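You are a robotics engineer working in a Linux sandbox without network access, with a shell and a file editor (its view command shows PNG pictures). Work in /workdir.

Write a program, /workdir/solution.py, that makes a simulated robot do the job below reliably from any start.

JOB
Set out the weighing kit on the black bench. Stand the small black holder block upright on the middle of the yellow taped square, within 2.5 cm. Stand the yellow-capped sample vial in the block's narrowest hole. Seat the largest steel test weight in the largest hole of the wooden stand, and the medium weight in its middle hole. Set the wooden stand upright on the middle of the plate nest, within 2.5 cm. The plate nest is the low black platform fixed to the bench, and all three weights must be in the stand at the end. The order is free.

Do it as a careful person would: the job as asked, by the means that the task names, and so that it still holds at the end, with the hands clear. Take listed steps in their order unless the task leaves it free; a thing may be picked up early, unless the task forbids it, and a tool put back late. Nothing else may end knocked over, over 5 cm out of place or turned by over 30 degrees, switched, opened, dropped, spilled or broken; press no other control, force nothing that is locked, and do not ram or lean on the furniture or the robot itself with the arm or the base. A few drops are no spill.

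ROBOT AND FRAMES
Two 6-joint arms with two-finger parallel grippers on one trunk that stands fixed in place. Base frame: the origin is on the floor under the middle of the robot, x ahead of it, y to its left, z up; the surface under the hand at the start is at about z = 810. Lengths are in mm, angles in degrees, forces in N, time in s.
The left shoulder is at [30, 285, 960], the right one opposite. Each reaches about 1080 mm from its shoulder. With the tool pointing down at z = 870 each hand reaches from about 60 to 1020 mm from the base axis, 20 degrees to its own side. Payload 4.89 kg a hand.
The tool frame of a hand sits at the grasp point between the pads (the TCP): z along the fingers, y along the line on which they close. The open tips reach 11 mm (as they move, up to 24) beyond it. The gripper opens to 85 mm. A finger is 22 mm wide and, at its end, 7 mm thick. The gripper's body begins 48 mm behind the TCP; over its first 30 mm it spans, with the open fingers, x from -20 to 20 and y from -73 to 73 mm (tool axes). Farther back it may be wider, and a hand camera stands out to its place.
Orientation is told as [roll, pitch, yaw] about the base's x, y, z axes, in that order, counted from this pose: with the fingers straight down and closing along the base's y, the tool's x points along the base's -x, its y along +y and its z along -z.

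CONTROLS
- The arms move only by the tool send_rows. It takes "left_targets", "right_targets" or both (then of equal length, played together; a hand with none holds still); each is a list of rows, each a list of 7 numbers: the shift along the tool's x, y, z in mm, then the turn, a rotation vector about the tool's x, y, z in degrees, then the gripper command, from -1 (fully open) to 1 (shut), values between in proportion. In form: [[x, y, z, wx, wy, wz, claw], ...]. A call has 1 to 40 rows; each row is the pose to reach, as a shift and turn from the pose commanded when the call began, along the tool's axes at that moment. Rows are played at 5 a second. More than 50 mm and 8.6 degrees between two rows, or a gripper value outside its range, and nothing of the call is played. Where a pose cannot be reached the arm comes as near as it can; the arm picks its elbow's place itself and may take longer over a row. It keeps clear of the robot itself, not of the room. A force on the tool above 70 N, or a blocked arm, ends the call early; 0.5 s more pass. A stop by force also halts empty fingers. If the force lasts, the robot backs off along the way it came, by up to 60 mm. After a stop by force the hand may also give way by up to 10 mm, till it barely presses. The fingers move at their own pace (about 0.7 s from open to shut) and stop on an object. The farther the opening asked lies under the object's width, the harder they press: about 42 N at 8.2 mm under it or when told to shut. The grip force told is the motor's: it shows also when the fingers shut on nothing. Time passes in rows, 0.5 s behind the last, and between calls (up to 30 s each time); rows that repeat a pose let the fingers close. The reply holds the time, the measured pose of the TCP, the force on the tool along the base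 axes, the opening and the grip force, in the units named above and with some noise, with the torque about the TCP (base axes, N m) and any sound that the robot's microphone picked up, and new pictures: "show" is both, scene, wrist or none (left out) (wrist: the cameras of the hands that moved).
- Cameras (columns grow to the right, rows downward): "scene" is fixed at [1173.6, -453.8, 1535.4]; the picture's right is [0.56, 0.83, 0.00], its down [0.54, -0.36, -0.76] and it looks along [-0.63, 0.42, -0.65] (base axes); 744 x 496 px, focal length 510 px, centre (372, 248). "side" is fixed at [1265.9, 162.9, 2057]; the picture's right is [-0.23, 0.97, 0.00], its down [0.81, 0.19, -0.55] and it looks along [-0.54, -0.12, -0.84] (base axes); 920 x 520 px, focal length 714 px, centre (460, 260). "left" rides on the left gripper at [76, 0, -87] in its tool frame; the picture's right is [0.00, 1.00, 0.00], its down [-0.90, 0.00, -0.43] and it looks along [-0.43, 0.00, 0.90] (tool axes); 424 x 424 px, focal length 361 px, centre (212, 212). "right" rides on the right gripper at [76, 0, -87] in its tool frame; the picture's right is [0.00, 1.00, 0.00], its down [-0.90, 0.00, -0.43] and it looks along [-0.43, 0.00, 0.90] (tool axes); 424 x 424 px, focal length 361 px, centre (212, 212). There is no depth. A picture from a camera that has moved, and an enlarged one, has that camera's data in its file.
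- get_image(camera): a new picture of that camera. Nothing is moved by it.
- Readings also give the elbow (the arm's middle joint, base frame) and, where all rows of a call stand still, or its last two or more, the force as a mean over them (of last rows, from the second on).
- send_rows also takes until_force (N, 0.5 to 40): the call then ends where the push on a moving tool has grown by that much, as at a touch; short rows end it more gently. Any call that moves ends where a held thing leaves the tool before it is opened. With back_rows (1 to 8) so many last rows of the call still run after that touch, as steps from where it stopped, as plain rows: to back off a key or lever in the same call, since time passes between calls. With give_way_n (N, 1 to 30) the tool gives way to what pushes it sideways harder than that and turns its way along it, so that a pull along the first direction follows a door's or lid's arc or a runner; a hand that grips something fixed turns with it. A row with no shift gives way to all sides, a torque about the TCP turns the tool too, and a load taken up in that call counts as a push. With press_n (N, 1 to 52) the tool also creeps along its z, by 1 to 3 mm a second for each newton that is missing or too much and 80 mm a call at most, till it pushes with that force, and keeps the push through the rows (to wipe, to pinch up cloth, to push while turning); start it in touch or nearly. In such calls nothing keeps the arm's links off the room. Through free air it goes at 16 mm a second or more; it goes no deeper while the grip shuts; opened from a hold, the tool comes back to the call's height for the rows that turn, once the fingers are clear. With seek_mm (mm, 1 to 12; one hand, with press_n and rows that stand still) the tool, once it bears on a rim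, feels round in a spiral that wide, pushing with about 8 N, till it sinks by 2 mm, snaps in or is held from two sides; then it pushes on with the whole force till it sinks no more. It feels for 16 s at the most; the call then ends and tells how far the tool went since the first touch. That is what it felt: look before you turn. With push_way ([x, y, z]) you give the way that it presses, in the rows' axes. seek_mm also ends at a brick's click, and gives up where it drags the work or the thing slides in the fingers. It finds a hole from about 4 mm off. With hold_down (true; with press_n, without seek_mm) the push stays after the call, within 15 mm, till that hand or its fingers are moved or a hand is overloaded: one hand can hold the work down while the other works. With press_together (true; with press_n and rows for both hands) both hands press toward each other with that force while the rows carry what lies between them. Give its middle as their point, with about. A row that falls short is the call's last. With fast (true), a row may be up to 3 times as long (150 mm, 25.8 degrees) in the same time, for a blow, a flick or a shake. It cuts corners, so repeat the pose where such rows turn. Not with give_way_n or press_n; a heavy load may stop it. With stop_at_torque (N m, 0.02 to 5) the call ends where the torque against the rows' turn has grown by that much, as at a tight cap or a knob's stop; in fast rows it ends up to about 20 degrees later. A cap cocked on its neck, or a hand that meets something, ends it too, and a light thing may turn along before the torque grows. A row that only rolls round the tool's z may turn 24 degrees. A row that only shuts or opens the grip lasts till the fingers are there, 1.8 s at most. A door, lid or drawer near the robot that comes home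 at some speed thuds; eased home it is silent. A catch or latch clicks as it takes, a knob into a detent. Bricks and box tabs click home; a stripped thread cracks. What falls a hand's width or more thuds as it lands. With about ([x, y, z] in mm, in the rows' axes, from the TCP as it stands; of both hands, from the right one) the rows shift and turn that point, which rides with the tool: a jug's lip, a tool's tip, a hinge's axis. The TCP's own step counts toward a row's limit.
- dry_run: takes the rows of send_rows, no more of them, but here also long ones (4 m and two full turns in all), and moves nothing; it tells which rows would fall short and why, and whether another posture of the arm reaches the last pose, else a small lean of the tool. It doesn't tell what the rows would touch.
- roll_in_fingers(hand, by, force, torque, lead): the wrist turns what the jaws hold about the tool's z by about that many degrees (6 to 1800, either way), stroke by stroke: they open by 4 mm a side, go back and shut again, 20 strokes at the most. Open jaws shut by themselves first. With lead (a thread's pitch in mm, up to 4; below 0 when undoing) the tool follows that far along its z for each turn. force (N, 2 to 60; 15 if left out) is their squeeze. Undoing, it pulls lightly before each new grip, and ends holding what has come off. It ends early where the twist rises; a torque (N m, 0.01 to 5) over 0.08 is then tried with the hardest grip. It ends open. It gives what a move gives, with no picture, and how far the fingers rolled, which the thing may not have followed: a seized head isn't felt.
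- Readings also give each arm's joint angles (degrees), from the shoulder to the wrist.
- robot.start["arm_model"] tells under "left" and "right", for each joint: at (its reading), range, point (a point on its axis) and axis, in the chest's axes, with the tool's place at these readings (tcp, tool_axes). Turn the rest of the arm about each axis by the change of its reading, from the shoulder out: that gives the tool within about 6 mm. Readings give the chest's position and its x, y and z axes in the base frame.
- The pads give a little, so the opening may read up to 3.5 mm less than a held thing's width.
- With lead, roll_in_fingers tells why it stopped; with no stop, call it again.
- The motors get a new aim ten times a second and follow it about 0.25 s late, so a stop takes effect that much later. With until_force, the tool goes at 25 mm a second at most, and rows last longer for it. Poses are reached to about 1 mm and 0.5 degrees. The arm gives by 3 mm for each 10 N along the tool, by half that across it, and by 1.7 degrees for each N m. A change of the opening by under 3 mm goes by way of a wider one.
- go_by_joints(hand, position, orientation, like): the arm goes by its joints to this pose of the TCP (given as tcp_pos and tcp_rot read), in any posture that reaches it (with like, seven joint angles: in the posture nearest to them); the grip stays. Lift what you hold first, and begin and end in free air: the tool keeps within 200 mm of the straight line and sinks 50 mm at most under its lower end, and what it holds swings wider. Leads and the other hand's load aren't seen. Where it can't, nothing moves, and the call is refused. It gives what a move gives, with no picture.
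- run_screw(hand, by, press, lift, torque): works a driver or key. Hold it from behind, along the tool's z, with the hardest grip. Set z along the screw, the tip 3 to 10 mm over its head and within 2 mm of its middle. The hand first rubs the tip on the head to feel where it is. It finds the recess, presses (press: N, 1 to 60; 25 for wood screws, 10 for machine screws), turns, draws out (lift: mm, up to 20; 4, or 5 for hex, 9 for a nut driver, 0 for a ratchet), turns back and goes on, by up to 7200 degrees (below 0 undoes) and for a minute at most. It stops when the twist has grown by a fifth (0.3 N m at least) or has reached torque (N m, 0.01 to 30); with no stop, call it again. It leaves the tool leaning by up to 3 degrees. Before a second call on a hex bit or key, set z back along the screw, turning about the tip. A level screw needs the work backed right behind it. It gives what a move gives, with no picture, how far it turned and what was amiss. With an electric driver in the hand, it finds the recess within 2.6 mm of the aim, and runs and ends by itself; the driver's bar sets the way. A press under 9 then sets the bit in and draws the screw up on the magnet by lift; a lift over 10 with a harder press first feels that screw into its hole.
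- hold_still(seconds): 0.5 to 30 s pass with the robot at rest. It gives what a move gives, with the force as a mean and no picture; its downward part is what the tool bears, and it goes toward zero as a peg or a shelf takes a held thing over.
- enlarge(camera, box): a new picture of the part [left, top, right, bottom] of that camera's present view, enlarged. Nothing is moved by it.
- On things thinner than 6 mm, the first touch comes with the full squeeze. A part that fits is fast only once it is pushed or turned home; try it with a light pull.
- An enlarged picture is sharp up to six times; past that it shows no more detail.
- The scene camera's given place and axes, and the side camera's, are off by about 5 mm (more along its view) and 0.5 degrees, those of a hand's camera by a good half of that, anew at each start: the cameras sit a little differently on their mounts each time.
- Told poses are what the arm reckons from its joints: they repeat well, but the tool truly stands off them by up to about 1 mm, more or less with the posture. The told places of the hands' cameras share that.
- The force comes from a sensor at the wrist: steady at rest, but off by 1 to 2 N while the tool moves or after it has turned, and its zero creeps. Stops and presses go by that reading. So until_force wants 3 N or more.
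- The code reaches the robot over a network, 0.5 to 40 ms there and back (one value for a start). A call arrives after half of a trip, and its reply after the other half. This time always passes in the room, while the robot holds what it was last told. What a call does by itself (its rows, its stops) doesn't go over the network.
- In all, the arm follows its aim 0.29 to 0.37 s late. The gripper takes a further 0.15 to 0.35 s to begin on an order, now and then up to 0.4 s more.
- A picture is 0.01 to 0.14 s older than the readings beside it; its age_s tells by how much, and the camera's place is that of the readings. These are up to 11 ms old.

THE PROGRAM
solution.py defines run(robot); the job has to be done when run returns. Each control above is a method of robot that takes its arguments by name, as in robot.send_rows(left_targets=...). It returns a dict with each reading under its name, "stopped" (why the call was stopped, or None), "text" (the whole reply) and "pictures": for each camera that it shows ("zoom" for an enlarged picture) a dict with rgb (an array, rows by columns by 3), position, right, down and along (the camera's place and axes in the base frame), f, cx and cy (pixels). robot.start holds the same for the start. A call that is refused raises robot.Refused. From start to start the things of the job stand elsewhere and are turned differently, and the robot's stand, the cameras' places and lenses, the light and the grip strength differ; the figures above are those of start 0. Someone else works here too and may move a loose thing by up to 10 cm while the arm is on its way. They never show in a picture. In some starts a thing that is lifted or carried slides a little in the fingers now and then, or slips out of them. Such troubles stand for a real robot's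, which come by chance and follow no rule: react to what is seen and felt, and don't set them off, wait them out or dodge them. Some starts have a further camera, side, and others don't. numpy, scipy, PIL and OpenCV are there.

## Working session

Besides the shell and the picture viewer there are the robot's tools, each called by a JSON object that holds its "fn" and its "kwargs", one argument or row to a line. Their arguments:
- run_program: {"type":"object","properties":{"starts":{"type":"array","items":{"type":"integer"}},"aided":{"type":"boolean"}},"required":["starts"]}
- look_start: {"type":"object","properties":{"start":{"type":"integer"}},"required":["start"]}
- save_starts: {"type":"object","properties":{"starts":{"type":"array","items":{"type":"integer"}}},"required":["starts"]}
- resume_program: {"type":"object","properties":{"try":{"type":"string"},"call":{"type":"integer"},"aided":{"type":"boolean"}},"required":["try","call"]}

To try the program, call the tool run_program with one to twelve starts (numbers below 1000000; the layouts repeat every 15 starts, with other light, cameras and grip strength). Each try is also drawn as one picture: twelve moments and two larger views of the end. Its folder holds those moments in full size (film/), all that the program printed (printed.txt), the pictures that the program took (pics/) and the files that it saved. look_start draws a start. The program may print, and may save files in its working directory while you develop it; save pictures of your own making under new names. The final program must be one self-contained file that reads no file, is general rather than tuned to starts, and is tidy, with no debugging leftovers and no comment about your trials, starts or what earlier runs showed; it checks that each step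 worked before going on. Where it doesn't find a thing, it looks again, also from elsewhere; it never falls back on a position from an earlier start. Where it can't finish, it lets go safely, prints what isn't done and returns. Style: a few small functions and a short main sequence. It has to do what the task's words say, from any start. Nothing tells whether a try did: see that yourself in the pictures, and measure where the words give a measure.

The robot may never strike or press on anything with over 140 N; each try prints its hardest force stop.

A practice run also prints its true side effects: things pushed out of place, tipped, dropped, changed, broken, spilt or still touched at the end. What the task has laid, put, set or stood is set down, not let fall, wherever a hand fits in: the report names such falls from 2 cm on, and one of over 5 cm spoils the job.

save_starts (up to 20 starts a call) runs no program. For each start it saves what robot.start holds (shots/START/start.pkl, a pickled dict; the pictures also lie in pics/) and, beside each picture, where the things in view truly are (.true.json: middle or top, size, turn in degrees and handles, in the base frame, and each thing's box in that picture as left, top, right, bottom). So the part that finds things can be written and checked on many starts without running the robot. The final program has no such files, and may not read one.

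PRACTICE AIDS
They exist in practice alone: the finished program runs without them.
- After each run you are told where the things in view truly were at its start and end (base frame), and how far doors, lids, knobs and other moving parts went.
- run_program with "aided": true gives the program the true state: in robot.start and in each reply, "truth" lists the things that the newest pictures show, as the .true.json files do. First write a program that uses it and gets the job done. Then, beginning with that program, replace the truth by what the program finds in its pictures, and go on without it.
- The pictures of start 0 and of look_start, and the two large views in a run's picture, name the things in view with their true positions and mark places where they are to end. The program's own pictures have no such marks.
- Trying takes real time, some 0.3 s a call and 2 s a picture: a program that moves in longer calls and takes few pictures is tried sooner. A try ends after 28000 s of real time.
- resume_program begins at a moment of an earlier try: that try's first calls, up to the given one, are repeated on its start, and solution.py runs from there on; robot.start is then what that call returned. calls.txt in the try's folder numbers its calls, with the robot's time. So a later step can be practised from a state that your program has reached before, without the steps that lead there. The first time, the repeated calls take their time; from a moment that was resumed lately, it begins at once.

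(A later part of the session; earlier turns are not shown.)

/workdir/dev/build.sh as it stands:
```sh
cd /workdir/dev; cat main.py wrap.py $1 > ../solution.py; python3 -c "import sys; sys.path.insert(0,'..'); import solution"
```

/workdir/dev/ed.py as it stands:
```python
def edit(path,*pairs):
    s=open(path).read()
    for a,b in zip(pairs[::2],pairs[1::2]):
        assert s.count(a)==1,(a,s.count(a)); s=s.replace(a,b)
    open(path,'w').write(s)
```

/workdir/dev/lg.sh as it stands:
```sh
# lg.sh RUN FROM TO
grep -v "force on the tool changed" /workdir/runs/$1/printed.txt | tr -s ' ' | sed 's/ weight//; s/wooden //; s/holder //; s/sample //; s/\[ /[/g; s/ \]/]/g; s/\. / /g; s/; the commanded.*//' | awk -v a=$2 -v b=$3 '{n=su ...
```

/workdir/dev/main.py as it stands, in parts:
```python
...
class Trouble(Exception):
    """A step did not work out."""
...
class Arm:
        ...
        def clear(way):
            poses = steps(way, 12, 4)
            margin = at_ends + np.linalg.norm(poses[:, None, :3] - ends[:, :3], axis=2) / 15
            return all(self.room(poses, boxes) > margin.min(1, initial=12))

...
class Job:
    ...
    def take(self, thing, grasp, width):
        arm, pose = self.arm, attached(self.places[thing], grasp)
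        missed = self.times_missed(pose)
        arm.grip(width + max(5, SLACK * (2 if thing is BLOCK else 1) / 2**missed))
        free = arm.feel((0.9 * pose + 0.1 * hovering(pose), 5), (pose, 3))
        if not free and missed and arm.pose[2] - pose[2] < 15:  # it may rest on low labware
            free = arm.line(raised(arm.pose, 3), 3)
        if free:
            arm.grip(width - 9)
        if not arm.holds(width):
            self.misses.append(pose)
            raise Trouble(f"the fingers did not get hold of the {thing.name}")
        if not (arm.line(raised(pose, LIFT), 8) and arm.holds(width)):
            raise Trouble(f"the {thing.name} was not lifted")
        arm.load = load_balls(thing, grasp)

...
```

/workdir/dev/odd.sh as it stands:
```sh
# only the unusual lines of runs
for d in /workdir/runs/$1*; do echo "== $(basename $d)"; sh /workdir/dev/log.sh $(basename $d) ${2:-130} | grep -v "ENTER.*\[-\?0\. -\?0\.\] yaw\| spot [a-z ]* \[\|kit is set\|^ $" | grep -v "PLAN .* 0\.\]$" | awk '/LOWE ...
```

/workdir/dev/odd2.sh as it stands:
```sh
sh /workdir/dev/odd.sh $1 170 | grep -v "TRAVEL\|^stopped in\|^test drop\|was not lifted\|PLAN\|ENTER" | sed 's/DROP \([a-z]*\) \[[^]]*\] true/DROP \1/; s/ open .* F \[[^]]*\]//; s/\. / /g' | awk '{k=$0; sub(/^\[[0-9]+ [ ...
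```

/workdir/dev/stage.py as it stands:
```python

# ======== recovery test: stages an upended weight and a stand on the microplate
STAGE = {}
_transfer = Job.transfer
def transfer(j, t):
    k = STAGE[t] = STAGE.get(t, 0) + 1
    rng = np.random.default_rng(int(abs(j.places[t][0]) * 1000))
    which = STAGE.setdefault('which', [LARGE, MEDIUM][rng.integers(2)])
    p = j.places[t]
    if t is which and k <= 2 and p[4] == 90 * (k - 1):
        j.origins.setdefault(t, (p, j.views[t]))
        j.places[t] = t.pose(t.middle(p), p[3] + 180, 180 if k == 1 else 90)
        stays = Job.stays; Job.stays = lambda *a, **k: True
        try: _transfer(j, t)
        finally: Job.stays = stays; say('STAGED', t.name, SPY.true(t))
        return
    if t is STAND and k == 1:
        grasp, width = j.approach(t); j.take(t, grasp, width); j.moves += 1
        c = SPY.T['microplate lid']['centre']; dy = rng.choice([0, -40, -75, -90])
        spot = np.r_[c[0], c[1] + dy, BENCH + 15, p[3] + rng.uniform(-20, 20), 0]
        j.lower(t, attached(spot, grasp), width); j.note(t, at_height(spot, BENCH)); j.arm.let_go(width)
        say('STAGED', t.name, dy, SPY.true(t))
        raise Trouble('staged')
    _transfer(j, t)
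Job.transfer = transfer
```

{"fn": "run_program", "kwargs": {
  "starts": [45,47,48,49,50],
  "aided": true
}}

```text
start 45: the program ran to its end; ended at 2147 s after 1185 calls; force stops 0; side effects: none; picture: runs/027_start45/film.png
truly, at the start (base frame, mm): vial holder block middle [918.0, -108.0, 836.0], turned 175.0 degrees; yellow taped square top [492.0, -60.0, 810.0], turned -90.0 degrees; sample vial middle [503.0, -148.0, 833.0], turned -126.0 degrees; holder block narrow hole top [929.0, -123.0, 835.0], turned 175.0 degrees; hundred gram test weight middle [427.0, -66.0, 829.0], turned 64.0 degrees; 100 gram hole of the stand top [244.0, 50.0, 816.0], turned -90.0 degrees; fifty gram test weight middle [266.0, 254.0, 825.0], turned -52.0 degrees; 50 gram hole of the stand top [244.0, 15.0, 816.0], turned -90.0 degrees; test weight stand middle [244.0, 18.0, 818.0], turned -90.0 degrees; plate nest top [735.0, 103.0, 839.0], turned -90.0 degrees; emergency stop middle [731.0, 415.0, 899.0], slid to 0.0 (shut 0.0, open 6.0); clamp valve middle [655.0, 418.0, 862.0], turned to 0.0 degrees (shut 0.0, open 90.0); air pump switch middle [655.0, 478.0, 862.0], turned to 0.0 degrees (shut 0.0, open 90.0); glass vial middle [851.0, 113.0, 962.0], turned -60.0 degrees; front clamp jaw middle [830.0, 113.0, 925.0], slid to -1.1 (shut -1.0, open 3.0); rear clamp jaw middle [873.0, 113.0, 925.0], slid to -1.1 (shut -1.0, open 3.0)
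truly, at the end (base frame, mm): vial holder block middle [492.0, -59.0, 836.0], turned 180.0 degrees; yellow taped square top [492.0, -60.0, 810.0], turned -90.0 degrees; sample vial middle [505.0, -73.0, 858.0], turned -124.0 degrees; holder block narrow hole top [505.0, -73.0, 835.0], turned 180.0 degrees; hundred gram test weight middle [356.0, 122.0, 851.0], turned 82.0 degrees; 100 gram hole of the stand top [356.0, 122.0, 831.0], turned -87.0 degrees; fifty gram test weight middle [266.0, 256.0, 819.0], turned 134.0 degrees; 50 gram hole of the stand top [358.0, 87.0, 831.0], turned -87.0 degrees; test weight stand middle [358.0, 90.0, 833.0], turned -87.0 degrees; plate nest top [735.0, 103.0, 839.0], turned -90.0 degrees
truly, parts that move: emergency stop slides from 0 (shut) to 6 (open) mm: 0 at the start, 0 to 0 on the way, 0 at the end; clamp valve turns from 0 (shut) to 90 (open) degrees: 0 at the start, 0 to 0 on the way, 0 at the end; air pump switch turns from 0 (shut) to 90 (open) degrees: 0 at the start, 0 to 0 on the way, 0 at the end; front clamp jaw slides from -1 (shut) to 3 (open) mm: -1.1 at the start, -1.1 to -1.1 on the way, -1.1 at the end; rear clamp jaw slides from -1 (shut) to 3 (open) mm: -1.1 at the start, -1.1 to -1.1 on the way, -1.1 at the end; balance calibrate key slides from 0 (shut) to 2 (open) mm: -0 at the start, -0 to -0 on the way, -0 at the end; balance tare key slides from 0 (shut) to 2 (open) mm: -0 at the start, -0 to -0 on the way, -0 at the end; shaker heat dial turns from -60 (shut) to 60 (open) degrees: -60 at the start, -60 to -60 on the way, -60 at the end

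start 47: the program ran to its end; ended at 1807 s after 1052 calls; force stops 0; side effects: none; picture: runs/027_start47/film.png
truly, at the start (base frame, mm): vial holder block middle [819.0, 8.0, 836.0], turned -56.0 degrees; yellow taped square top [492.0, 40.0, 810.0], turned -90.0 degrees; sample vial middle [284.0, -244.0, 833.0], turned 163.0 degrees; holder block narrow hole top [823.0, 26.0, 835.0], turned -56.0 degrees; hundred gram test weight middle [429.0, -1.0, 829.0], turned 160.0 degrees; 100 gram hole of the stand top [253.0, 97.0, 816.0], turned -90.0 degrees; fifty gram test weight middle [262.0, 246.0, 825.0], turned 141.0 degrees; 50 gram hole of the stand top [253.0, 62.0, 816.0], turned -90.0 degrees; test weight stand middle [253.0, 65.0, 818.0], turned -90.0 degrees; plate nest top [735.0, 203.0, 839.0], turned -90.0 degrees; microplate lid middle [437.0, 190.0, 823.0], turned -90.0 degrees; sample vial middle [480.0, 370.0, 836.0], turned -71.0 degrees; microplate middle [437.0, 190.0, 817.0], turned -90.0 degrees; vial rack middle [450.0, 360.0, 824.0], turned -90.0 degrees; sample vial middle [480.0, 410.0, 836.0], turned -102.0 degrees; sample vial middle [420.0, 410.0, 836.0], turned -104.0 degrees
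truly, at the end (base frame, mm): vial holder block middle [493.0, 41.0, 836.0], turned -45.0 degrees; yellow taped square top [492.0, 40.0, 810.0], turned -90.0 degrees; sample vial middle [494.0, 60.0, 858.0], turned 168.0 degrees; holder block narrow hole top [494.0, 60.0, 835.0], turned -45.0 degrees; hundred gram test weight middle [440.0, 147.0, 851.0], turned -140.0 degrees; 100 gram hole of the stand top [440.0, 147.0, 831.0], turned -95.0 degrees; fifty gram test weight middle [436.0, 113.0, 846.0], turned 164.0 degrees; 50 gram hole of the stand top [437.0, 113.0, 831.0], turned -95.0 degrees; test weight stand middle [437.0, 116.0, 833.0], turned -95.0 degrees; plate nest top [735.0, 203.0, 839.0], turned -90.0 degrees
truly, parts that move: front clamp jaw slides from -1 (shut) to 3 (open) mm: -1.1 at the start, -1.1 to -1.1 on the way, -1.1 at the end; rear clamp jaw slides from -1 (shut) to 3 (open) mm: -1.1 at the start, -1.1 to -1.1 on the way, -1.1 at the end; emergency stop slides from 0 (shut) to 6 (open) mm: 0 at the start, 0 to 0 on the way, 0 at the end; clamp valve turns from 0 (shut) to 90 (open) degrees: 0 at the start, 0 to 0 on the way, 0 at the end; air pump switch turns from 0 (shut) to 90 (open) degrees: 0 at the start, 0 to 0 on the way, 0 at the end; shaker heat dial turns from -60 (shut) to 60 (open) degrees: -60 at the start, -60 to -60 on the way, -60 at the end; shaker run key slides from 0 (shut) to 2 (open) mm: -0 at the start, -0 to -0 on the way, -0 at the end

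start 48: the program ran to its end; ended at 1944 s after 1137 calls; force stops 0; side effects: none; picture: runs/027_start48/film.png
truly, at the start (base frame, mm): vial holder block middle [787.0, -50.0, 836.0], turned -167.0 degrees; yellow taped square top [492.0, 40.0, 810.0], turned -90.0 degrees; sample vial middle [452.0, -78.0, 833.0], turned -65.0 degrees; holder block narrow hole top [802.0, -60.0, 835.0], turned -167.0 degrees; hundred gram test weight middle [317.0, -164.0, 829.0], turned -162.0 degrees; 100 gram hole of the stand top [279.0, 19.0, 816.0], turned -90.0 degrees; fifty gram test weight middle [258.0, 205.0, 825.0], turned -62.0 degrees; 50 gram hole of the stand top [279.0, -16.0, 816.0], turned -90.0 degrees; test weight stand middle [279.0, -13.0, 818.0], turned -90.0 degrees; plate nest top [735.0, 203.0, 839.0], turned -90.0 degrees; microplate lid middle [408.0, 190.0, 823.0], turned -90.0 degrees; microplate middle [408.0, 190.0, 817.0], turned -90.0 degrees; sample vial middle [451.0, 370.0, 836.0], turned -71.0 degrees; twenty gram test weight middle [279.0, -47.0, 827.0], turned -90.0 degrees; vial rack middle [421.0, 360.0, 824.0], turned -90.0 degrees; sample vial middle [451.0, 410.0, 836.0], turned -102.0 degrees
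truly, at the end (base frame, mm): vial holder block middle [492.0, 41.0, 836.0], turned -165.0 degrees; yellow taped square top [492.0, 40.0, 810.0], turned -90.0 degrees; sample vial middle [507.0, 31.0, 858.0], turned -56.0 degrees; holder block narrow hole top [508.0, 31.0, 835.0], turned -165.0 degrees; hundred gram test weight middle [430.0, 115.0, 849.0], turned 24.0 degrees; 100 gram hole of the stand top [429.0, 119.0, 830.0], turned -99.0 degrees; fifty gram test weight middle [424.0, 82.0, 839.0], turned -158.0 degrees; 50 gram hole of the stand top [423.0, 85.0, 824.0], turned -99.0 degrees; test weight stand middle [424.0, 88.0, 827.0], turned -99.0 degrees; plate nest top [735.0, 203.0, 839.0], turned -90.0 degrees
truly, parts that move: front clamp jaw slides from -1 (shut) to 3 (open) mm: -1.1 at the start, -1.1 to -1.1 on the way, -1.1 at the end; rear clamp jaw slides from -1 (shut) to 3 (open) mm: -1.1 at the start, -1.1 to -1.1 on the way, -1.1 at the end; emergency stop slides from 0 (shut) to 6 (open) mm: 0 at the start, 0 to 0 on the way, 0 at the end; clamp valve turns from 0 (shut) to 90 (open) degrees: 0 at the start, 0 to 0 on the way, 0 at the end; air pump switch turns from 0 (shut) to 90 (open) degrees: 0 at the start, 0 to 0 on the way, 0 at the end; shaker heat dial turns from -60 (shut) to 60 (open) degrees: -60 at the start, -60 to -60 on the way, -60 at the end; shaker speed dial turns from -60 (shut) to 60 (open) degrees: -60 at the start, -60 to -60 on the way, -60 at the end

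start 49: the program ran to its end; ended at 1744 s after 1051 calls; force stops 0; side effects: none; picture: runs/027_start49/film.png
truly, at the start (base frame, mm): vial holder block middle [944.0, -114.0, 836.0], turned 139.0 degrees; yellow taped square top [492.0, 90.0, 810.0], turned -90.0 degrees; sample vial middle [448.0, -286.0, 833.0], turned -127.0 degrees; holder block narrow hole top [944.0, -133.0, 835.0], turned 139.0 degrees; hundred gram test weight middle [372.0, -2.0, 829.0], turned -79.0 degrees; 100 gram hole of the stand top [314.0, 117.0, 816.0], turned -90.0 degrees; fifty gram test weight middle [228.0, 175.0, 825.0], turned -32.0 degrees; 50 gram hole of the stand top [314.0, 82.0, 816.0], turned -90.0 degrees; test weight stand middle [314.0, 85.0, 818.0], turned -90.0 degrees; plate nest top [735.0, 253.0, 839.0], turned -90.0 degrees; emergency stop middle [731.0, 565.0, 899.0], slid to 0.0 (shut 0.0, open 6.0); glass vial middle [851.0, 263.0, 962.0], turned -60.0 degrees; front clamp jaw middle [830.0, 263.0, 925.0], slid to -1.1 (shut -1.0, open 3.0); clamp valve middle [655.0, 568.0, 862.0], turned to 0.0 degrees (shut 0.0, open 90.0); rear clamp jaw middle [873.0, 263.0, 925.0], slid to -1.1 (shut -1.0, open 3.0); air pump switch middle [655.0, 628.0, 862.0], turned to 0.0 degrees (shut 0.0, open 90.0)
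truly, at the end (base frame, mm): vial holder block middle [492.0, 88.0, 836.0], turned 150.0 degrees; yellow taped square top [492.0, 90.0, 810.0], turned -90.0 degrees; sample vial middle [496.0, 70.0, 858.0], turned -126.0 degrees; holder block narrow hole top [496.0, 70.0, 835.0], turned 150.0 degrees; hundred gram test weight middle [435.0, 171.0, 850.0], turned 108.0 degrees; 100 gram hole of the stand top [434.0, 176.0, 831.0], turned -91.0 degrees; fifty gram test weight middle [434.0, 138.0, 839.0], turned -125.0 degrees; 50 gram hole of the stand top [433.0, 141.0, 825.0], turned -91.0 degrees; test weight stand middle [433.0, 144.0, 827.0], turned -91.0 degrees; plate nest top [735.0, 253.0, 839.0], turned -90.0 degrees
truly, parts that move: emergency stop slides from 0 (shut) to 6 (open) mm: 0 at the start, 0 to 0 on the way, 0 at the end; front clamp jaw slides from -1 (shut) to 3 (open) mm: -1.1 at the start, -1.1 to -1.1 on the way, -1.1 at the end; clamp valve turns from 0 (shut) to 90 (open) degrees: 0 at the start, 0 to 0 on the way, 0 at the end; rear clamp jaw slides from -1 (shut) to 3 (open) mm: -1.1 at the start, -1.1 to -1.1 on the way, -1.1 at the end; air pump switch turns from 0 (shut) to 90 (open) degrees: 0 at the start, 0 to 0 on the way, 0 at the end; balance calibrate key slides from 0 (shut) to 2 (open) mm: -0 at the start, -0 to -0 on the way, -0 at the end; balance tare key slides from 0 (shut) to 2 (open) mm: -0 at the start, -0 to -0 on the way, -0 at the end; shaker heat dial turns from -60 (shut) to 60 (open) degrees: -60 at the start, -60 to -60 on the way, -60 at the end

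start 50: the program ran to its end; ended at 1752 s after 1035 calls; force stops 0; side effects: none; picture: runs/027_start50/film.png
truly, at the start (base frame, mm): vial holder block middle [1027.0, 44.0, 836.0], turned 147.0 degrees; yellow taped square top [492.0, 190.0, 810.0], turned -90.0 degrees; sample vial middle [498.0, -83.0, 833.0], turned -51.0 degrees; holder block narrow hole top [1030.0, 26.0, 835.0], turned 147.0 degrees; hundred gram test weight middle [497.0, -20.0, 829.0], turned -157.0 degrees; 100 gram hole of the stand top [368.0, 180.0, 816.0], turned -90.0 degrees; fifty gram test weight middle [329.0, 228.0, 825.0], turned -17.0 degrees; 50 gram hole of the stand top [368.0, 145.0, 816.0], turned -90.0 degrees; test weight stand middle [368.0, 148.0, 818.0], turned -90.0 degrees; plate nest top [735.0, 353.0, 839.0], turned -90.0 degrees; sample vial middle [535.0, 494.0, 836.0], turned -71.0 degrees; sample vial middle [535.0, 534.0, 836.0], turned -102.0 degrees; vial rack middle [505.0, 484.0, 824.0], turned -90.0 degrees; glass vial middle [851.0, 363.0, 962.0], turned -60.0 degrees; front clamp jaw middle [830.0, 363.0, 925.0], slid to -1.1 (shut -1.0, open 3.0); microplate lid middle [492.0, 314.0, 823.0], turned -90.0 degrees
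truly, at the end (base frame, mm): vial holder block middle [492.0, 189.0, 836.0], turned 135.0 degrees; yellow taped square top [492.0, 190.0, 810.0], turned -90.0 degrees; sample vial middle [491.0, 171.0, 858.0], turned -52.0 degrees; holder block narrow hole top [492.0, 170.0, 835.0], turned 135.0 degrees; hundred gram test weight middle [493.0, 316.0, 851.0], turned 139.0 degrees; 100 gram hole of the stand top [492.0, 315.0, 831.0], turned -97.0 degrees; fifty gram test weight middle [488.0, 281.0, 846.0], turned -109.0 degrees; 50 gram hole of the stand top [488.0, 280.0, 831.0], turned -97.0 degrees; test weight stand middle [488.0, 283.0, 833.0], turned -97.0 degrees; plate nest top [735.0, 353.0, 839.0], turned -90.0 degrees
truly, parts that move: front clamp jaw slides from -1 (shut) to 3 (open) mm: -1.1 at the start, -1.1 to -1.1 on the way, -1.1 at the end; rear clamp jaw slides from -1 (shut) to 3 (open) mm: -1.1 at the start, -1.1 to -1.1 on the way, -1.1 at the end; emergency stop slides from 0 (shut) to 6 (open) mm: 0 at the start, 0 to 0 on the way, 0 at the end; balance calibrate key slides from 0 (shut) to 2 (open) mm: -0 at the start, -0 to -0 on the way, -0 at the end; balance tare key slides from 0 (shut) to 2 (open) mm: -0 at the start, -0 to -0 on the way, -0 at the end; clamp valve turns from 0 (shut) to 90 (open) degrees: 0 at the start, 0 to 0 on the way, 0 at the end; air pump switch turns from 0 (shut) to 90 (open) degrees: 0 at the start, 0 to 0 on the way, 0 at the end; shaker heat dial turns from -60 (shut) to 60 (open) degrees: -60 at the start, -60 to -60 on the way, -60 at the end
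```

```bash
cd /workdir; rm -rf runs/*/pics; sh dev/odd2.sh 027 | cut -c1-100 | head -70
```

```text
== 027_start45
[76 113s] stop: stopped in row 9 (right hand): the held thing left the tool
[147 257s] LOWERED medium off [0.6 0.1 -2.2] true [267 255 806 -30 90.]
[150 262s] STAGED medium [267 255 806 -30 90.]
[169 306s] STAGED medium [265 254 810 25 180.]
the fingers did not get hold of the medium
[345 640s] STAGED stand 0 [358 90 825 -87 0.]
staged
[349 640s] spot stand NO true [358 90 825 -87 0.]
the stand was not found
[570 1043s] spot stand NO true [358 90 825 -87 0.]
the stand was not found
[697 1272s] LOWERED block off [-0.1 -0.8 14.] true [492 -60 810 -180 5.]
the stand was not found
[1068 1948s] spot stand NO true [358 90 825 -87 0.]
the stand was not found
Not in place: largest, medium weight, small weight, stand
== 027_start47
[80 117s] STAGED largest [429 -2 807 105 90.]
[98 162s] STAGED largest [430 -1 810 36 179.]
[223 374s] STAGED stand -75 [437 116 825 -95 0.]
staged
[227 374s] spot stand NO true [437 116 825 -95 0.]
the stand was not found
[516 868s] spot stand NO true [437 116 825 -95 0.]
the stand was not found
[663 1126s] LOWERED vial off [0.1 -0.2 2.2] true [494 60 835 168 0.]
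the stand was not found
[947 1630s] spot stand NO true [437 116 825 -95 0.]
the stand was not found
Not in place: largest, medium weight, small weight, stand
== 027_start48
[81 125s] STAGED largest [316 -167 810 -120 90.]
[87 125s] spot largest NO true [316 -167 810 -120 90.]
[107 181s] STAGED largest [317 -164 810 -106 180.]
[302 511s] STAGED stand -90 [424 88 810 -99 10.]
staged
[304 511s] spot stand NO true [424 88 810 -99 10.]
the stand was not found
[598 1021s] spot stand NO true [424 88 810 -99 10.]
the stand was not found
[1029 1769s] spot stand NO true [424 88 810 -99 10.]
the stand was not found
Not in place: largest, medium weight, small weight, stand
== 027_start49
[74 119s] STAGED largest [371 -2 808 -60 90.]
[92 162s] STAGED largest [371 -2 810 -42 180.]
[114 207s] spot largest NO true [372 0 807 -105 90.]
[218 386s] STAGED stand -75 [433 144 810 -91 10.]
staged
[220 386s] spot stand NO true [433 144 810 -91 10.]
the stand was not found
[512 846s] spot stand NO true [433 144 810 -91 10.]
the stand was not found
[946 1577s] spot stand NO true [433 144 810 -91 10.]
the stand was not found
Not in place: largest, medium weight, small weight, stand
== 027_start50
[76 123s] STAGED largest [496 -14 806 -75 90.]
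[94 169s] STAGED largest [497 -20 810 -10 179.]
[146 283s] stop: stopped in row 10 (right hand): the held thing left the tool
[229 408s] STAGED stand -40 [492 275 825 -104 0.]
staged
[233 408s] spot stand NO true [492 275 825 -104 0.]
the stand was not found
[515 870s] spot stand NO true [492 275 825 -104 0.]
the stand was not found
[628 1063s] LOWERED block off [-0.3 0.1 3.9] true [492 190 810 135 1.]
the stand was not found
[932 1586s] spot stand NO true [488 283 825 -97 0.]
```

```bash
cd /workdir/dev; sh lg.sh 027_start45 169 330 | grep -v "pic \|TRAVEL\|^stopped\|PLAN" | head -42; sed -i 's/        grasp, width = j.approach(t); j.take/        j.origins[t] = p, j.views[t]; grasp, width = j.approach(t); j.take/' stage.py
```

```text
[169 306s] STAGED medium [265 254 810 25 180.]
[171 306s] spot medium [266.2 253.5 840 0 180.] true [265 254 810 25 180.]
[174 310s] spot medium [266 253.4 840 0 180.] true [265 254 810 25 180.]
[176 316s] grip 34.0 34.0 [331.8 271.6 900.6 14.8 54.9]
the fingers did not get hold of the medium
[182 325s] spot medium [266.1 253.7 840 0 180.] true [265 254 810 25 180.]
[185 329s] spot medium [266 253.8 840 0 180.] true [265 254 810 25 180.]
[187 335s] grip 34.0 34.0 [325.6 219.8 901 -30.4 55.1]
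[190 342s] grip 9 17.7 [283.1 243.7 840.4 -29.7 55.]
[196 357s] LOWERED medium off [0.2 -0.2 0.9] open 17.7 28.0 F [-0.8 0 1.3] true [267 255 806 135 90.]
[197 359s] grip 34.0 33.7 [255.3 243.9 839.3 44.8 -35.2]
[202 363s] spot medium [255.6 243.4 819 45.6 90.] true [267 255 806 135 90.]
[205 372s] spot medium [256.3 243.6 819 45.4 90.] true [267 255 806 135 90.]
[207 380s] grip 46.0 46.4 [266.7 254.4 895.3 -44.4 0.2]
[210 387s] grip 21 29.6 [266.7 253.9 835.5 -44.9 0.2]
[216 399s] LOWERED medium off [0.8 -0.6 -0.3] open 29.6 39.1 F [0.3 0.4 0.1] true [267 256 806 135 90.]
[217 400s] grip 46.0 45.6 [267.3 254.8 835.5 -44.9 0.2]
[222 404s] spot medium [257 243.8 819 44.8 90.] true [267 256 806 135 90.]
[225 414s] spot medium [256.2 244.7 819 43.5 90.] true [267 256 806 135 90.]
[227 420s] grip 46.0 46.4 [267.3 254.4 895.4 -46.2 -0.2]
[230 427s] grip 21 29.9 [266.7 255.4 835.8 -46.7 0.3]
[236 439s] LOWERED medium off [0.1 -0 -0.1] open 29.9 38.7 F [0.2 -0.5 0.5] true [267 256 806 136 90.]
[237 440s] grip 46.0 45.6 [266.5 255.4 835.7 -45 0.]
[242 444s] spot medium [257.1 243.6 819 47.2 90.] true [267 256 806 136 90.]
[245 454s] spot medium [256.6 243.8 819 46.4 90.] true [267 256 806 136 90.]
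[247 460s] grip 46.0 46.4 [266.7 254.5 895.6 -43.5 0.2]
[250 466s] grip 21 29.6 [267 255.1 835.6 -43.5 -0.1]
[256 478s] LOWERED medium off [0.1 -0.4 -0.3] open 29.6 39.5 F [0.1 0.3 0.7] true [266 256 806 135 90.]
[257 480s] grip 46.0 45.6 [266.5 255 835.5 -45.2 -0.2]
[263 484s] spot medium [256.2 244.4 819 43.6 90.] true [266 256 806 135 90.]
[266 495s] spot medium [255.8 244.7 819 44.9 90.] true [266 256 806 135 90.]
[268 501s] grip 46.0 46.4 [266.1 255.3 895.5 -45.1 0.4]
[271 508s] grip 21 29.9 [266.7 255.1 835.6 -44.6 0.]
[277 520s] LOWERED medium off [0.1 -0.8 0.2] open 29.9 38.9 F [0 -0.1 0.6] true [266 256 806 134 90.]
[278 522s] grip 46.0 45.6 [266.6 254.7 836 -45.1 0.]
[283 526s] spot medium [256 243.6 819 43.8 90.] true [266 256 806 134 90.]
[286 535s] spot medium [255.6 244.3 819 45.7 90.] true [266 256 806 134 90.]
[288 542s] grip 46.0 46.4 [266.2 255.2 895.8 -44.2 0.]
[291 548s] grip 21 29.9 [265.7 255.2 835.3 -44.7 0.]
[297 560s] LOWERED medium off [0.4 -0 -0.4] open 29.9 39.0 F [0.3 -0.6 0.6] true [267 256 806 134 90.]
[298 562s] grip 46.0 45.6 [266.9 255.4 835.4 -44.8 0.2]
[303 566s] spot medium [256.8 244.2 819 45.9 90.] true [267 256 806 135 90.]
```

```bash
cd /workdir/dev; cat > e.py <<'E'
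from ed import edit
edit('main.py',
'''            raise Trouble(f"the fingers did not get hold of the {thing.name}")
''','''            raise Trouble(f"the fingers did not get hold of the {thing.name}")
        self.misses.clear()
''',
)
edit('stage.py', "if t is which and k <= 2 and", "if 0 and k <= 2 and")
E
python e.py; sh build.sh stage.py
```

```text
(no output)
```

{"fn": "run_program", "kwargs": {
  "starts": [51,52,53,54,55,56],
  "aided": true
}}

```text
start 51: the program ran to its end; ended at 528 s after 429 calls; force stops 0; side effects: none; picture: runs/028_start51/film.png
truly, at the start (base frame, mm): vial holder block middle [890.0, 58.0, 836.0], turned -5.0 degrees; yellow taped square top [492.0, 40.0, 810.0], turned -90.0 degrees; sample vial middle [446.0, -12.0, 833.0], turned 93.0 degrees; holder block narrow hole top [879.0, 72.0, 835.0], turned -5.0 degrees; hundred gram test weight middle [363.0, -173.0, 829.0], turned 95.0 degrees; 100 gram hole of the stand top [318.0, 18.0, 816.0], turned -90.0 degrees; fifty gram test weight middle [295.0, 173.0, 825.0], turned 134.0 degrees; 50 gram hole of the stand top [318.0, -17.0, 816.0], turned -90.0 degrees; test weight stand middle [318.0, -14.0, 818.0], turned -90.0 degrees; plate nest top [735.0, 203.0, 839.0], turned -90.0 degrees; sample vial middle [485.0, 370.0, 836.0], turned -71.0 degrees; sample vial middle [485.0, 410.0, 836.0], turned -102.0 degrees; vial rack middle [455.0, 360.0, 824.0], turned -90.0 degrees; sample vial middle [425.0, 410.0, 836.0], turned -104.0 degrees; microplate lid middle [442.0, 190.0, 823.0], turned -90.0 degrees; microplate middle [442.0, 190.0, 817.0], turned -90.0 degrees
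truly, at the end (base frame, mm): vial holder block middle [492.0, 41.0, 836.0], turned -16.0 degrees; yellow taped square top [492.0, 40.0, 810.0], turned -90.0 degrees; sample vial middle [483.0, 58.0, 858.0], turned 94.0 degrees; holder block narrow hole top [484.0, 58.0, 835.0], turned -16.0 degrees; hundred gram test weight middle [739.0, 233.0, 864.0], turned -169.0 degrees; 100 gram hole of the stand top [739.0, 234.0, 845.0], turned -91.0 degrees; fifty gram test weight middle [737.0, 198.0, 860.0], turned 101.0 degrees; 50 gram hole of the stand top [738.0, 199.0, 845.0], turned -91.0 degrees; test weight stand middle [738.0, 202.0, 847.0], turned -91.0 degrees; plate nest top [735.0, 203.0, 839.0], turned -90.0 degrees
truly, parts that move: front clamp jaw slides from -1 (shut) to 3 (open) mm: -1.1 at the start, -1.1 to -1.1 on the way, -1.1 at the end; rear clamp jaw slides from -1 (shut) to 3 (open) mm: -1.1 at the start, -1.1 to -1.1 on the way, -1.1 at the end; emergency stop slides from 0 (shut) to 6 (open) mm: 0 at the start, 0 to 0 on the way, 0 at the end

start 52: the program ran to its end; ended at 355 s after 254 calls; force stops 0; side effects: none; picture: runs/028_start52/film.png
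truly, at the start (base frame, mm): vial holder block middle [1089.0, -440.0, 836.0], turned -92.0 degrees; yellow taped square top [492.0, -310.0, 810.0], turned -90.0 degrees; sample vial middle [608.0, -535.0, 833.0], turned -121.0 degrees; holder block narrow hole top [1103.0, -428.0, 835.0], turned -92.0 degrees; hundred gram test weight middle [444.0, -451.0, 829.0], turned 160.0 degrees; 100 gram hole of the stand top [281.0, -302.0, 816.0], turned -90.0 degrees; fifty gram test weight middle [266.0, -171.0, 825.0], turned -160.0 degrees; 50 gram hole of the stand top [281.0, -337.0, 816.0], turned -90.0 degrees; test weight stand middle [281.0, -334.0, 818.0], turned -90.0 degrees; plate nest top [734.0, -147.0, 839.0], turned -90.0 degrees; sample vial middle [448.0, 20.0, 836.0], turned -71.0 degrees; microplate lid middle [405.0, -160.0, 823.0], turned -90.0 degrees; microplate middle [405.0, -160.0, 817.0], turned -90.0 degrees; vial rack middle [418.0, 10.0, 824.0], turned -90.0 degrees; sample vial middle [448.0, 60.0, 836.0], turned -102.0 degrees; sample vial middle [388.0, 60.0, 836.0], turned -104.0 degrees
truly, at the end (base frame, mm): vial holder block middle [496.0, -312.0, 836.0], turned -120.0 degrees; yellow taped square top [492.0, -310.0, 810.0], turned -90.0 degrees; sample vial middle [514.0, -308.0, 858.0], turned -122.0 degrees; holder block narrow hole top [514.0, -308.0, 835.0], turned -120.0 degrees; hundred gram test weight middle [739.0, -115.0, 864.0], turned 69.0 degrees; 100 gram hole of the stand top [738.0, -115.0, 845.0], turned -90.0 degrees; fifty gram test weight middle [738.0, -150.0, 860.0], turned 110.0 degrees; 50 gram hole of the stand top [738.0, -150.0, 845.0], turned -90.0 degrees; test weight stand middle [738.0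, -147.0, 847.0], turned -90.0 degrees; plate nest top [734.0, -147.0, 839.0], turned -90.0 degrees
truly, parts that move: front clamp jaw slides from -1 (shut) to 3 (open) mm: -1.1 at the start, -1.1 to -1.1 on the way, -1.1 at the end; rear clamp jaw slides from -1 (shut) to 3 (open) mm: -1.1 at the start, -1.1 to -1.1 on the way, -1.1 at the end; emergency stop slides from 0 (shut) to 6 (open) mm: 0 at the start, 0 to 0 on the way, 0 at the end; clamp valve turns from 0 (shut) to 90 (open) degrees: 0 at the start, 0 to 0 on the way, 0 at the end; balance calibrate key slides from 0 (shut) to 2 (open) mm: -0 at the start, -0 to -0 on the way, -0 at the end; balance tare key slides from 0 (shut) to 2 (open) mm: -0 at the start, -0 to -0 on the way, -0 at the end

start 53: the program ran to its end; ended at 374 s after 253 calls; force stops 0; side effects: none; picture: runs/028_start53/film.png
truly, at the start (base frame, mm): vial holder block middle [943.0, -58.0, 836.0], turned 139.0 degrees; yellow taped square top [492.0, -60.0, 810.0], turned -90.0 degrees; sample vial middle [426.0, -86.0, 833.0], turned 88.0 degrees; holder block narrow hole top [944.0, -77.0, 835.0], turned 139.0 degrees; hundred gram test weight middle [340.0, -229.0, 829.0], turned 93.0 degrees; 100 gram hole of the stand top [212.0, -15.0, 816.0], turned -90.0 degrees; fifty gram test weight middle [210.0, 53.0, 825.0], turned -90.0 degrees; 50 gram hole of the stand top [212.0, -50.0, 816.0], turned -90.0 degrees; test weight stand middle [212.0, -47.0, 818.0], turned -90.0 degrees; plate nest top [735.0, 103.0, 839.0], turned -90.0 degrees; sample vial middle [505.0, 270.0, 836.0], turned -71.0 degrees; microplate lid middle [462.0, 90.0, 823.0], turned -90.0 degrees; vial rack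 middle [475.0, 260.0, 824.0], turned -90.0 degrees; sample vial middle [505.0, 310.0, 836.0], turned -102.0 degrees; microplate middle [462.0, 90.0, 817.0], turned -90.0 degrees; sample vial middle [445.0, 310.0, 836.0], turned -104.0 degrees
truly, at the end (base frame, mm): vial holder block middle [493.0, -61.0, 836.0], turned 135.0 degrees; yellow taped square top [492.0, -60.0, 810.0], turned -90.0 degrees; sample vial middle [492.0, -80.0, 858.0], turned 88.0 degrees; holder block narrow hole top [492.0, -80.0, 835.0], turned 135.0 degrees; hundred gram test weight middle [735.0, 132.0, 864.0], turned -178.0 degrees; 100 gram hole of the stand top [735.0, 132.0, 845.0], turned -91.0 degrees; fifty gram test weight middle [734.0, 97.0, 860.0], turned 179.0 degrees; 50 gram hole of the stand top [735.0, 97.0, 845.0], turned -91.0 degrees; test weight stand middle [735.0, 100.0, 847.0], turned -91.0 degrees; plate nest top [735.0, 103.0, 839.0], turned -90.0 degrees
truly, parts that move: front clamp jaw slides from -1 (shut) to 3 (open) mm: -1.1 at the start, -1.1 to -1.1 on the way, -1.1 at the end; rear clamp jaw slides from -1 (shut) to 3 (open) mm: -1.1 at the start, -1.1 to -1.1 on the way, -1.1 at the end; emergency stop slides from 0 (shut) to 6 (open) mm: 0 at the start, 0 to 0 on the way, 0 at the end

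start 54: the program ran to its end; ended at 1076 s after 616 calls; force stops 0; side effects: vial block tipped; vial block was dropped, not set down; vial holder block was let fall 6 cm into its place; picture: runs/028_start54/film.png
truly, at the start (base frame, mm): vial holder block middle [900.0, -156.0, 836.0], turned 11.0 degrees; yellow taped square top [492.0, -10.0, 810.0], turned -90.0 degrees; sample vial middle [623.0, -288.0, 833.0], turned -132.0 degrees; holder block narrow hole top [885.0, -145.0, 835.0], turned 11.0 degrees; hundred gram test weight middle [473.0, -110.0, 829.0], turned 95.0 degrees; 100 gram hole of the stand top [357.0, 25.0, 816.0], turned -90.0 degrees; fifty gram test weight middle [379.0, 199.0, 825.0], turned -115.0 degrees; 50 gram hole of the stand top [357.0, -10.0, 816.0], turned -90.0 degrees; test weight stand middle [357.0, -7.0, 818.0], turned -90.0 degrees; plate nest top [734.0, 154.0, 839.0], turned -90.0 degrees; sample vial middle [506.0, 320.0, 836.0], turned -71.0 degrees; sample vial middle [506.0, 360.0, 836.0], turned -102.0 degrees; vial rack middle [476.0, 310.0, 824.0], turned -90.0 degrees; sample vial middle [446.0, 360.0, 836.0], turned -104.0 degrees; microplate lid middle [463.0, 140.0, 823.0], turned -90.0 degrees; clamp valve middle [655.0, 468.0, 862.0], turned to 0.0 degrees (shut 0.0, open 90.0)
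truly, at the end (base frame, mm): vial holder block middle [829.0, -115.0, 833.0], turned -137.0 degrees; yellow taped square top [492.0, -10.0, 810.0], turned -90.0 degrees; sample vial middle [623.0, -288.0, 833.0], turned -132.0 degrees; holder block narrow hole top [829.0, -102.0, 820.0], turned -137.0 degrees; hundred gram test weight middle [737.0, 185.0, 864.0], turned -173.0 degrees; 100 gram hole of the stand top [736.0, 185.0, 845.0], turned -90.0 degrees; fifty gram test weight middle [736.0, 151.0, 860.0], turned -30.0 degrees; 50 gram hole of the stand top [736.0, 150.0, 845.0], turned -90.0 degrees; test weight stand middle [736.0, 153.0, 847.0], turned -90.0 degrees; plate nest top [734.0, 154.0, 839.0], turned -90.0 degrees
truly, parts that move: clamp valve turns from 0 (shut) to 90 (open) degrees: 0 at the start, 0 to 0 on the way, 0 at the end; front clamp jaw slides from -1 (shut) to 3 (open) mm: -1.1 at the start, -1.1 to -1.1 on the way, -1.1 at the end; rear clamp jaw slides from -1 (shut) to 3 (open) mm: -1.1 at the start, -1.1 to -1.1 on the way, -1.1 at the end; emergency stop slides from 0 (shut) to 6 (open) mm: 0 at the start, 0 to 0 on the way, 0 at the end; air pump switch turns from 0 (shut) to 90 (open) degrees: 0 at the start, 0 to 0 on the way, 0 at the end; shaker heat dial turns from -60 (shut) to 60 (open) degrees: -60 at the start, -60 to -60 on the way, -60 at the end; shaker run key slides from 0 (shut) to 2 (open) mm: -0 at the start, -0 to -0 on the way, -0 at the end

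start 55: the program ran to its end; ended at 399 s after 291 calls; force stops 0; side effects: none; picture: runs/028_start55/film.png
truly, at the start (base frame, mm): vial holder block middle [777.0, -94.0, 836.0], turned -124.0 degrees; yellow taped square top [492.0, -10.0, 810.0], turned -90.0 degrees; sample vial middle [383.0, -202.0, 833.0], turned 130.0 degrees; holder block narrow hole top [795.0, -91.0, 835.0], turned -124.0 degrees; hundred gram test weight middle [329.0, -183.0, 829.0], turned -166.0 degrees; 100 gram hole of the stand top [285.0, 67.0, 816.0], turned -90.0 degrees; fifty gram test weight middle [240.0, 158.0, 825.0], turned 0.0 degrees; 50 gram hole of the stand top [285.0, 32.0, 816.0], turned -90.0 degrees; test weight stand middle [285.0, 35.0, 818.0], turned -90.0 degrees; plate nest top [734.0, 154.0, 839.0], turned -90.0 degrees; sample vial middle [464.0, 320.0, 836.0], turned -71.0 degrees; sample vial middle [464.0, 360.0, 836.0], turned -102.0 degrees; vial rack middle [434.0, 310.0, 824.0], turned -90.0 degrees; microplate lid middle [421.0, 140.0, 823.0], turned -90.0 degrees; microplate middle [421.0, 140.0, 817.0], turned -90.0 degrees; sample vial middle [404.0, 360.0, 836.0], turned -104.0 degrees
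truly, at the end (base frame, mm): vial holder block middle [493.0, -13.0, 836.0], turned -134.0 degrees; yellow taped square top [492.0, -10.0, 810.0], turned -90.0 degrees; sample vial middle [511.0, -14.0, 858.0], turned 130.0 degrees; holder block narrow hole top [511.0, -14.0, 835.0], turned -134.0 degrees; hundred gram test weight middle [736.0, 184.0, 864.0], turned 102.0 degrees; 100 gram hole of the stand top [736.0, 185.0, 845.0], turned -90.0 degrees; fifty gram test weight middle [736.0, 150.0, 860.0], turned -90.0 degrees; 50 gram hole of the stand top [736.0, 150.0, 845.0], turned -90.0 degrees; test weight stand middle [736.0, 153.0, 847.0], turned -90.0 degrees; plate nest top [734.0, 154.0, 839.0], turned -90.0 degrees
truly, parts that move: front clamp jaw slides from -1 (shut) to 3 (open) mm: -1.1 at the start, -1.1 to -1.1 on the way, -1.1 at the end; rear clamp jaw slides from -1 (shut) to 3 (open) mm: -1.1 at the start, -1.1 to -1.1 on the way, -1.1 at the end; emergency stop slides from 0 (shut) to 6 (open) mm: 0 at the start, 0 to 0 on the way, 0 at the end

start 56: the program ran to its end; ended at 338 s after 253 calls; force stops 0; side effects: none; picture: runs/028_start56/film.png
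truly, at the start (base frame, mm): vial holder block middle [885.0, -48.0, 836.0], turned -92.0 degrees; yellow taped square top [492.0, 40.0, 810.0], turned -90.0 degrees; sample vial middle [366.0, 95.0, 833.0], turned 23.0 degrees; holder block narrow hole top [899.0, -36.0, 835.0], turned -92.0 degrees; hundred gram test weight middle [468.0, -36.0, 829.0], turned -4.0 degrees; 100 gram hole of the stand top [251.0, 104.0, 816.0], turned -90.0 degrees; fifty gram test weight middle [272.0, 196.0, 825.0], turned -172.0 degrees; 50 gram hole of the stand top [251.0, 69.0, 816.0], turned -90.0 degrees; test weight stand middle [251.0, 72.0, 818.0], turned -90.0 degrees; plate nest top [735.0, 203.0, 839.0], turned -90.0 degrees; microplate lid middle [416.0, 190.0, 823.0], turned -90.0 degrees; sample vial middle [459.0, 370.0, 836.0], turned -71.0 degrees; microplate middle [416.0, 190.0, 817.0], turned -90.0 degrees; vial rack middle [429.0, 360.0, 824.0], turned -90.0 degrees; sample vial middle [459.0, 410.0, 836.0], turned -102.0 degrees; sample vial middle [399.0, 410.0, 836.0], turned -104.0 degrees
truly, at the end (base frame, mm): vial holder block middle [492.0, 39.0, 836.0], turned -135.0 degrees; yellow taped square top [492.0, 40.0, 810.0], turned -90.0 degrees; sample vial middle [511.0, 38.0, 858.0], turned 24.0 degrees; holder block narrow hole top [510.0, 38.0, 835.0], turned -135.0 degrees; hundred gram test weight middle [738.0, 236.0, 864.0], turned 10.0 degrees; 100 gram hole of the stand top [737.0, 236.0, 845.0], turned -91.0 degrees; fifty gram test weight middle [736.0, 201.0, 860.0], turned -143.0 degrees; 50 gram hole of the stand top [736.0, 201.0, 845.0], turned -91.0 degrees; test weight stand middle [736.0, 204.0, 847.0], turned -91.0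 degrees; plate nest top [735.0, 203.0, 839.0], turned -90.0 degrees
truly, parts that move: front clamp jaw slides from -1 (shut) to 3 (open) mm: -1.1 at the start, -1.1 to -1.1 on the way, -1.1 at the end; rear clamp jaw slides from -1 (shut) to 3 (open) mm: -1.1 at the start, -1.1 to -1.1 on the way, -1.1 at the end; emergency stop slides from 0 (shut) to 6 (open) mm: 0 at the start, 0 to 0 on the way, 0 at the end
```

```bash
cd /workdir; rm -rf runs/*/pics; sh dev/odd2.sh 028 | cut -c1-100 | head -70
```

```text
== 028_start51
[141 211s] STAGED stand -90 [430 91 810 -75 10.]
staged
[144 211s] spot stand NO true [430 91 810 -75 10.]
the stand is propped on something
[160 225s] spot stand NO true [430 91 810 -75 10.]
the stand does not keep its place
the stand is propped on something
[199 258s] spot stand NO true [430 91 810 -75 10.]
the stand does not keep its place
the stand is propped on something
[240 294s] spot stand NO true [430 91 810 -75 10.]
the stand does not keep its place
the stand is propped on something
[281 334s] spot stand NO true [430 91 810 -75 10.]
the stand does not keep its place
the stand is propped on something
[324 372s] spot stand NO true [430 91 810 -75 10.]
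== 028_start52
[146 202s] STAGED stand -75 [405 -234 825 -98 0.]
staged
the stand is propped on something
[192 284s] LOWERED block off [0.1 0.2 4.] true [496 -312 810 -120 1.]
== 028_start53
[145 216s] STAGED stand -40 [462 51 825 -103 0.]
staged
the stand is propped on something
[169 255s] LOWERED stand off [-0.1 -0.1 -2.7] true [735 100 839 -90 0.]
== 028_start54
[146 210s] STAGED stand -40 [463 100 825 -102 0.]
staged
the stand is propped on something
[188 261s] LOWERED stand off [-0.2 -0.2 3.5] true [736 153 839 -90 1.]
[212 303s] spot block NO true [829 -115 810 -137 90.]
the block was not found
[425 701s] spot block NO true [829 -115 810 -137 90.]
the block was not found
Not in place: block, vial
== 028_start55
[95 137s] LOWERED largest off [1 1 3.8] true [285 66 816 102 0.]
[156 223s] STAGED stand 0 [421 140 825 -109 0.]
staged
the stand is propped on something
[179 251s] LOWERED stand off [-0 0.4 6.5] true [736 153 839 -90 0.]
== 028_start56
[143 199s] STAGED stand -40 [416 149 825 -94 0.]
staged
[147 199s] spot stand NO true [416 149 825 -94 0.]
the stand is propped on something
```

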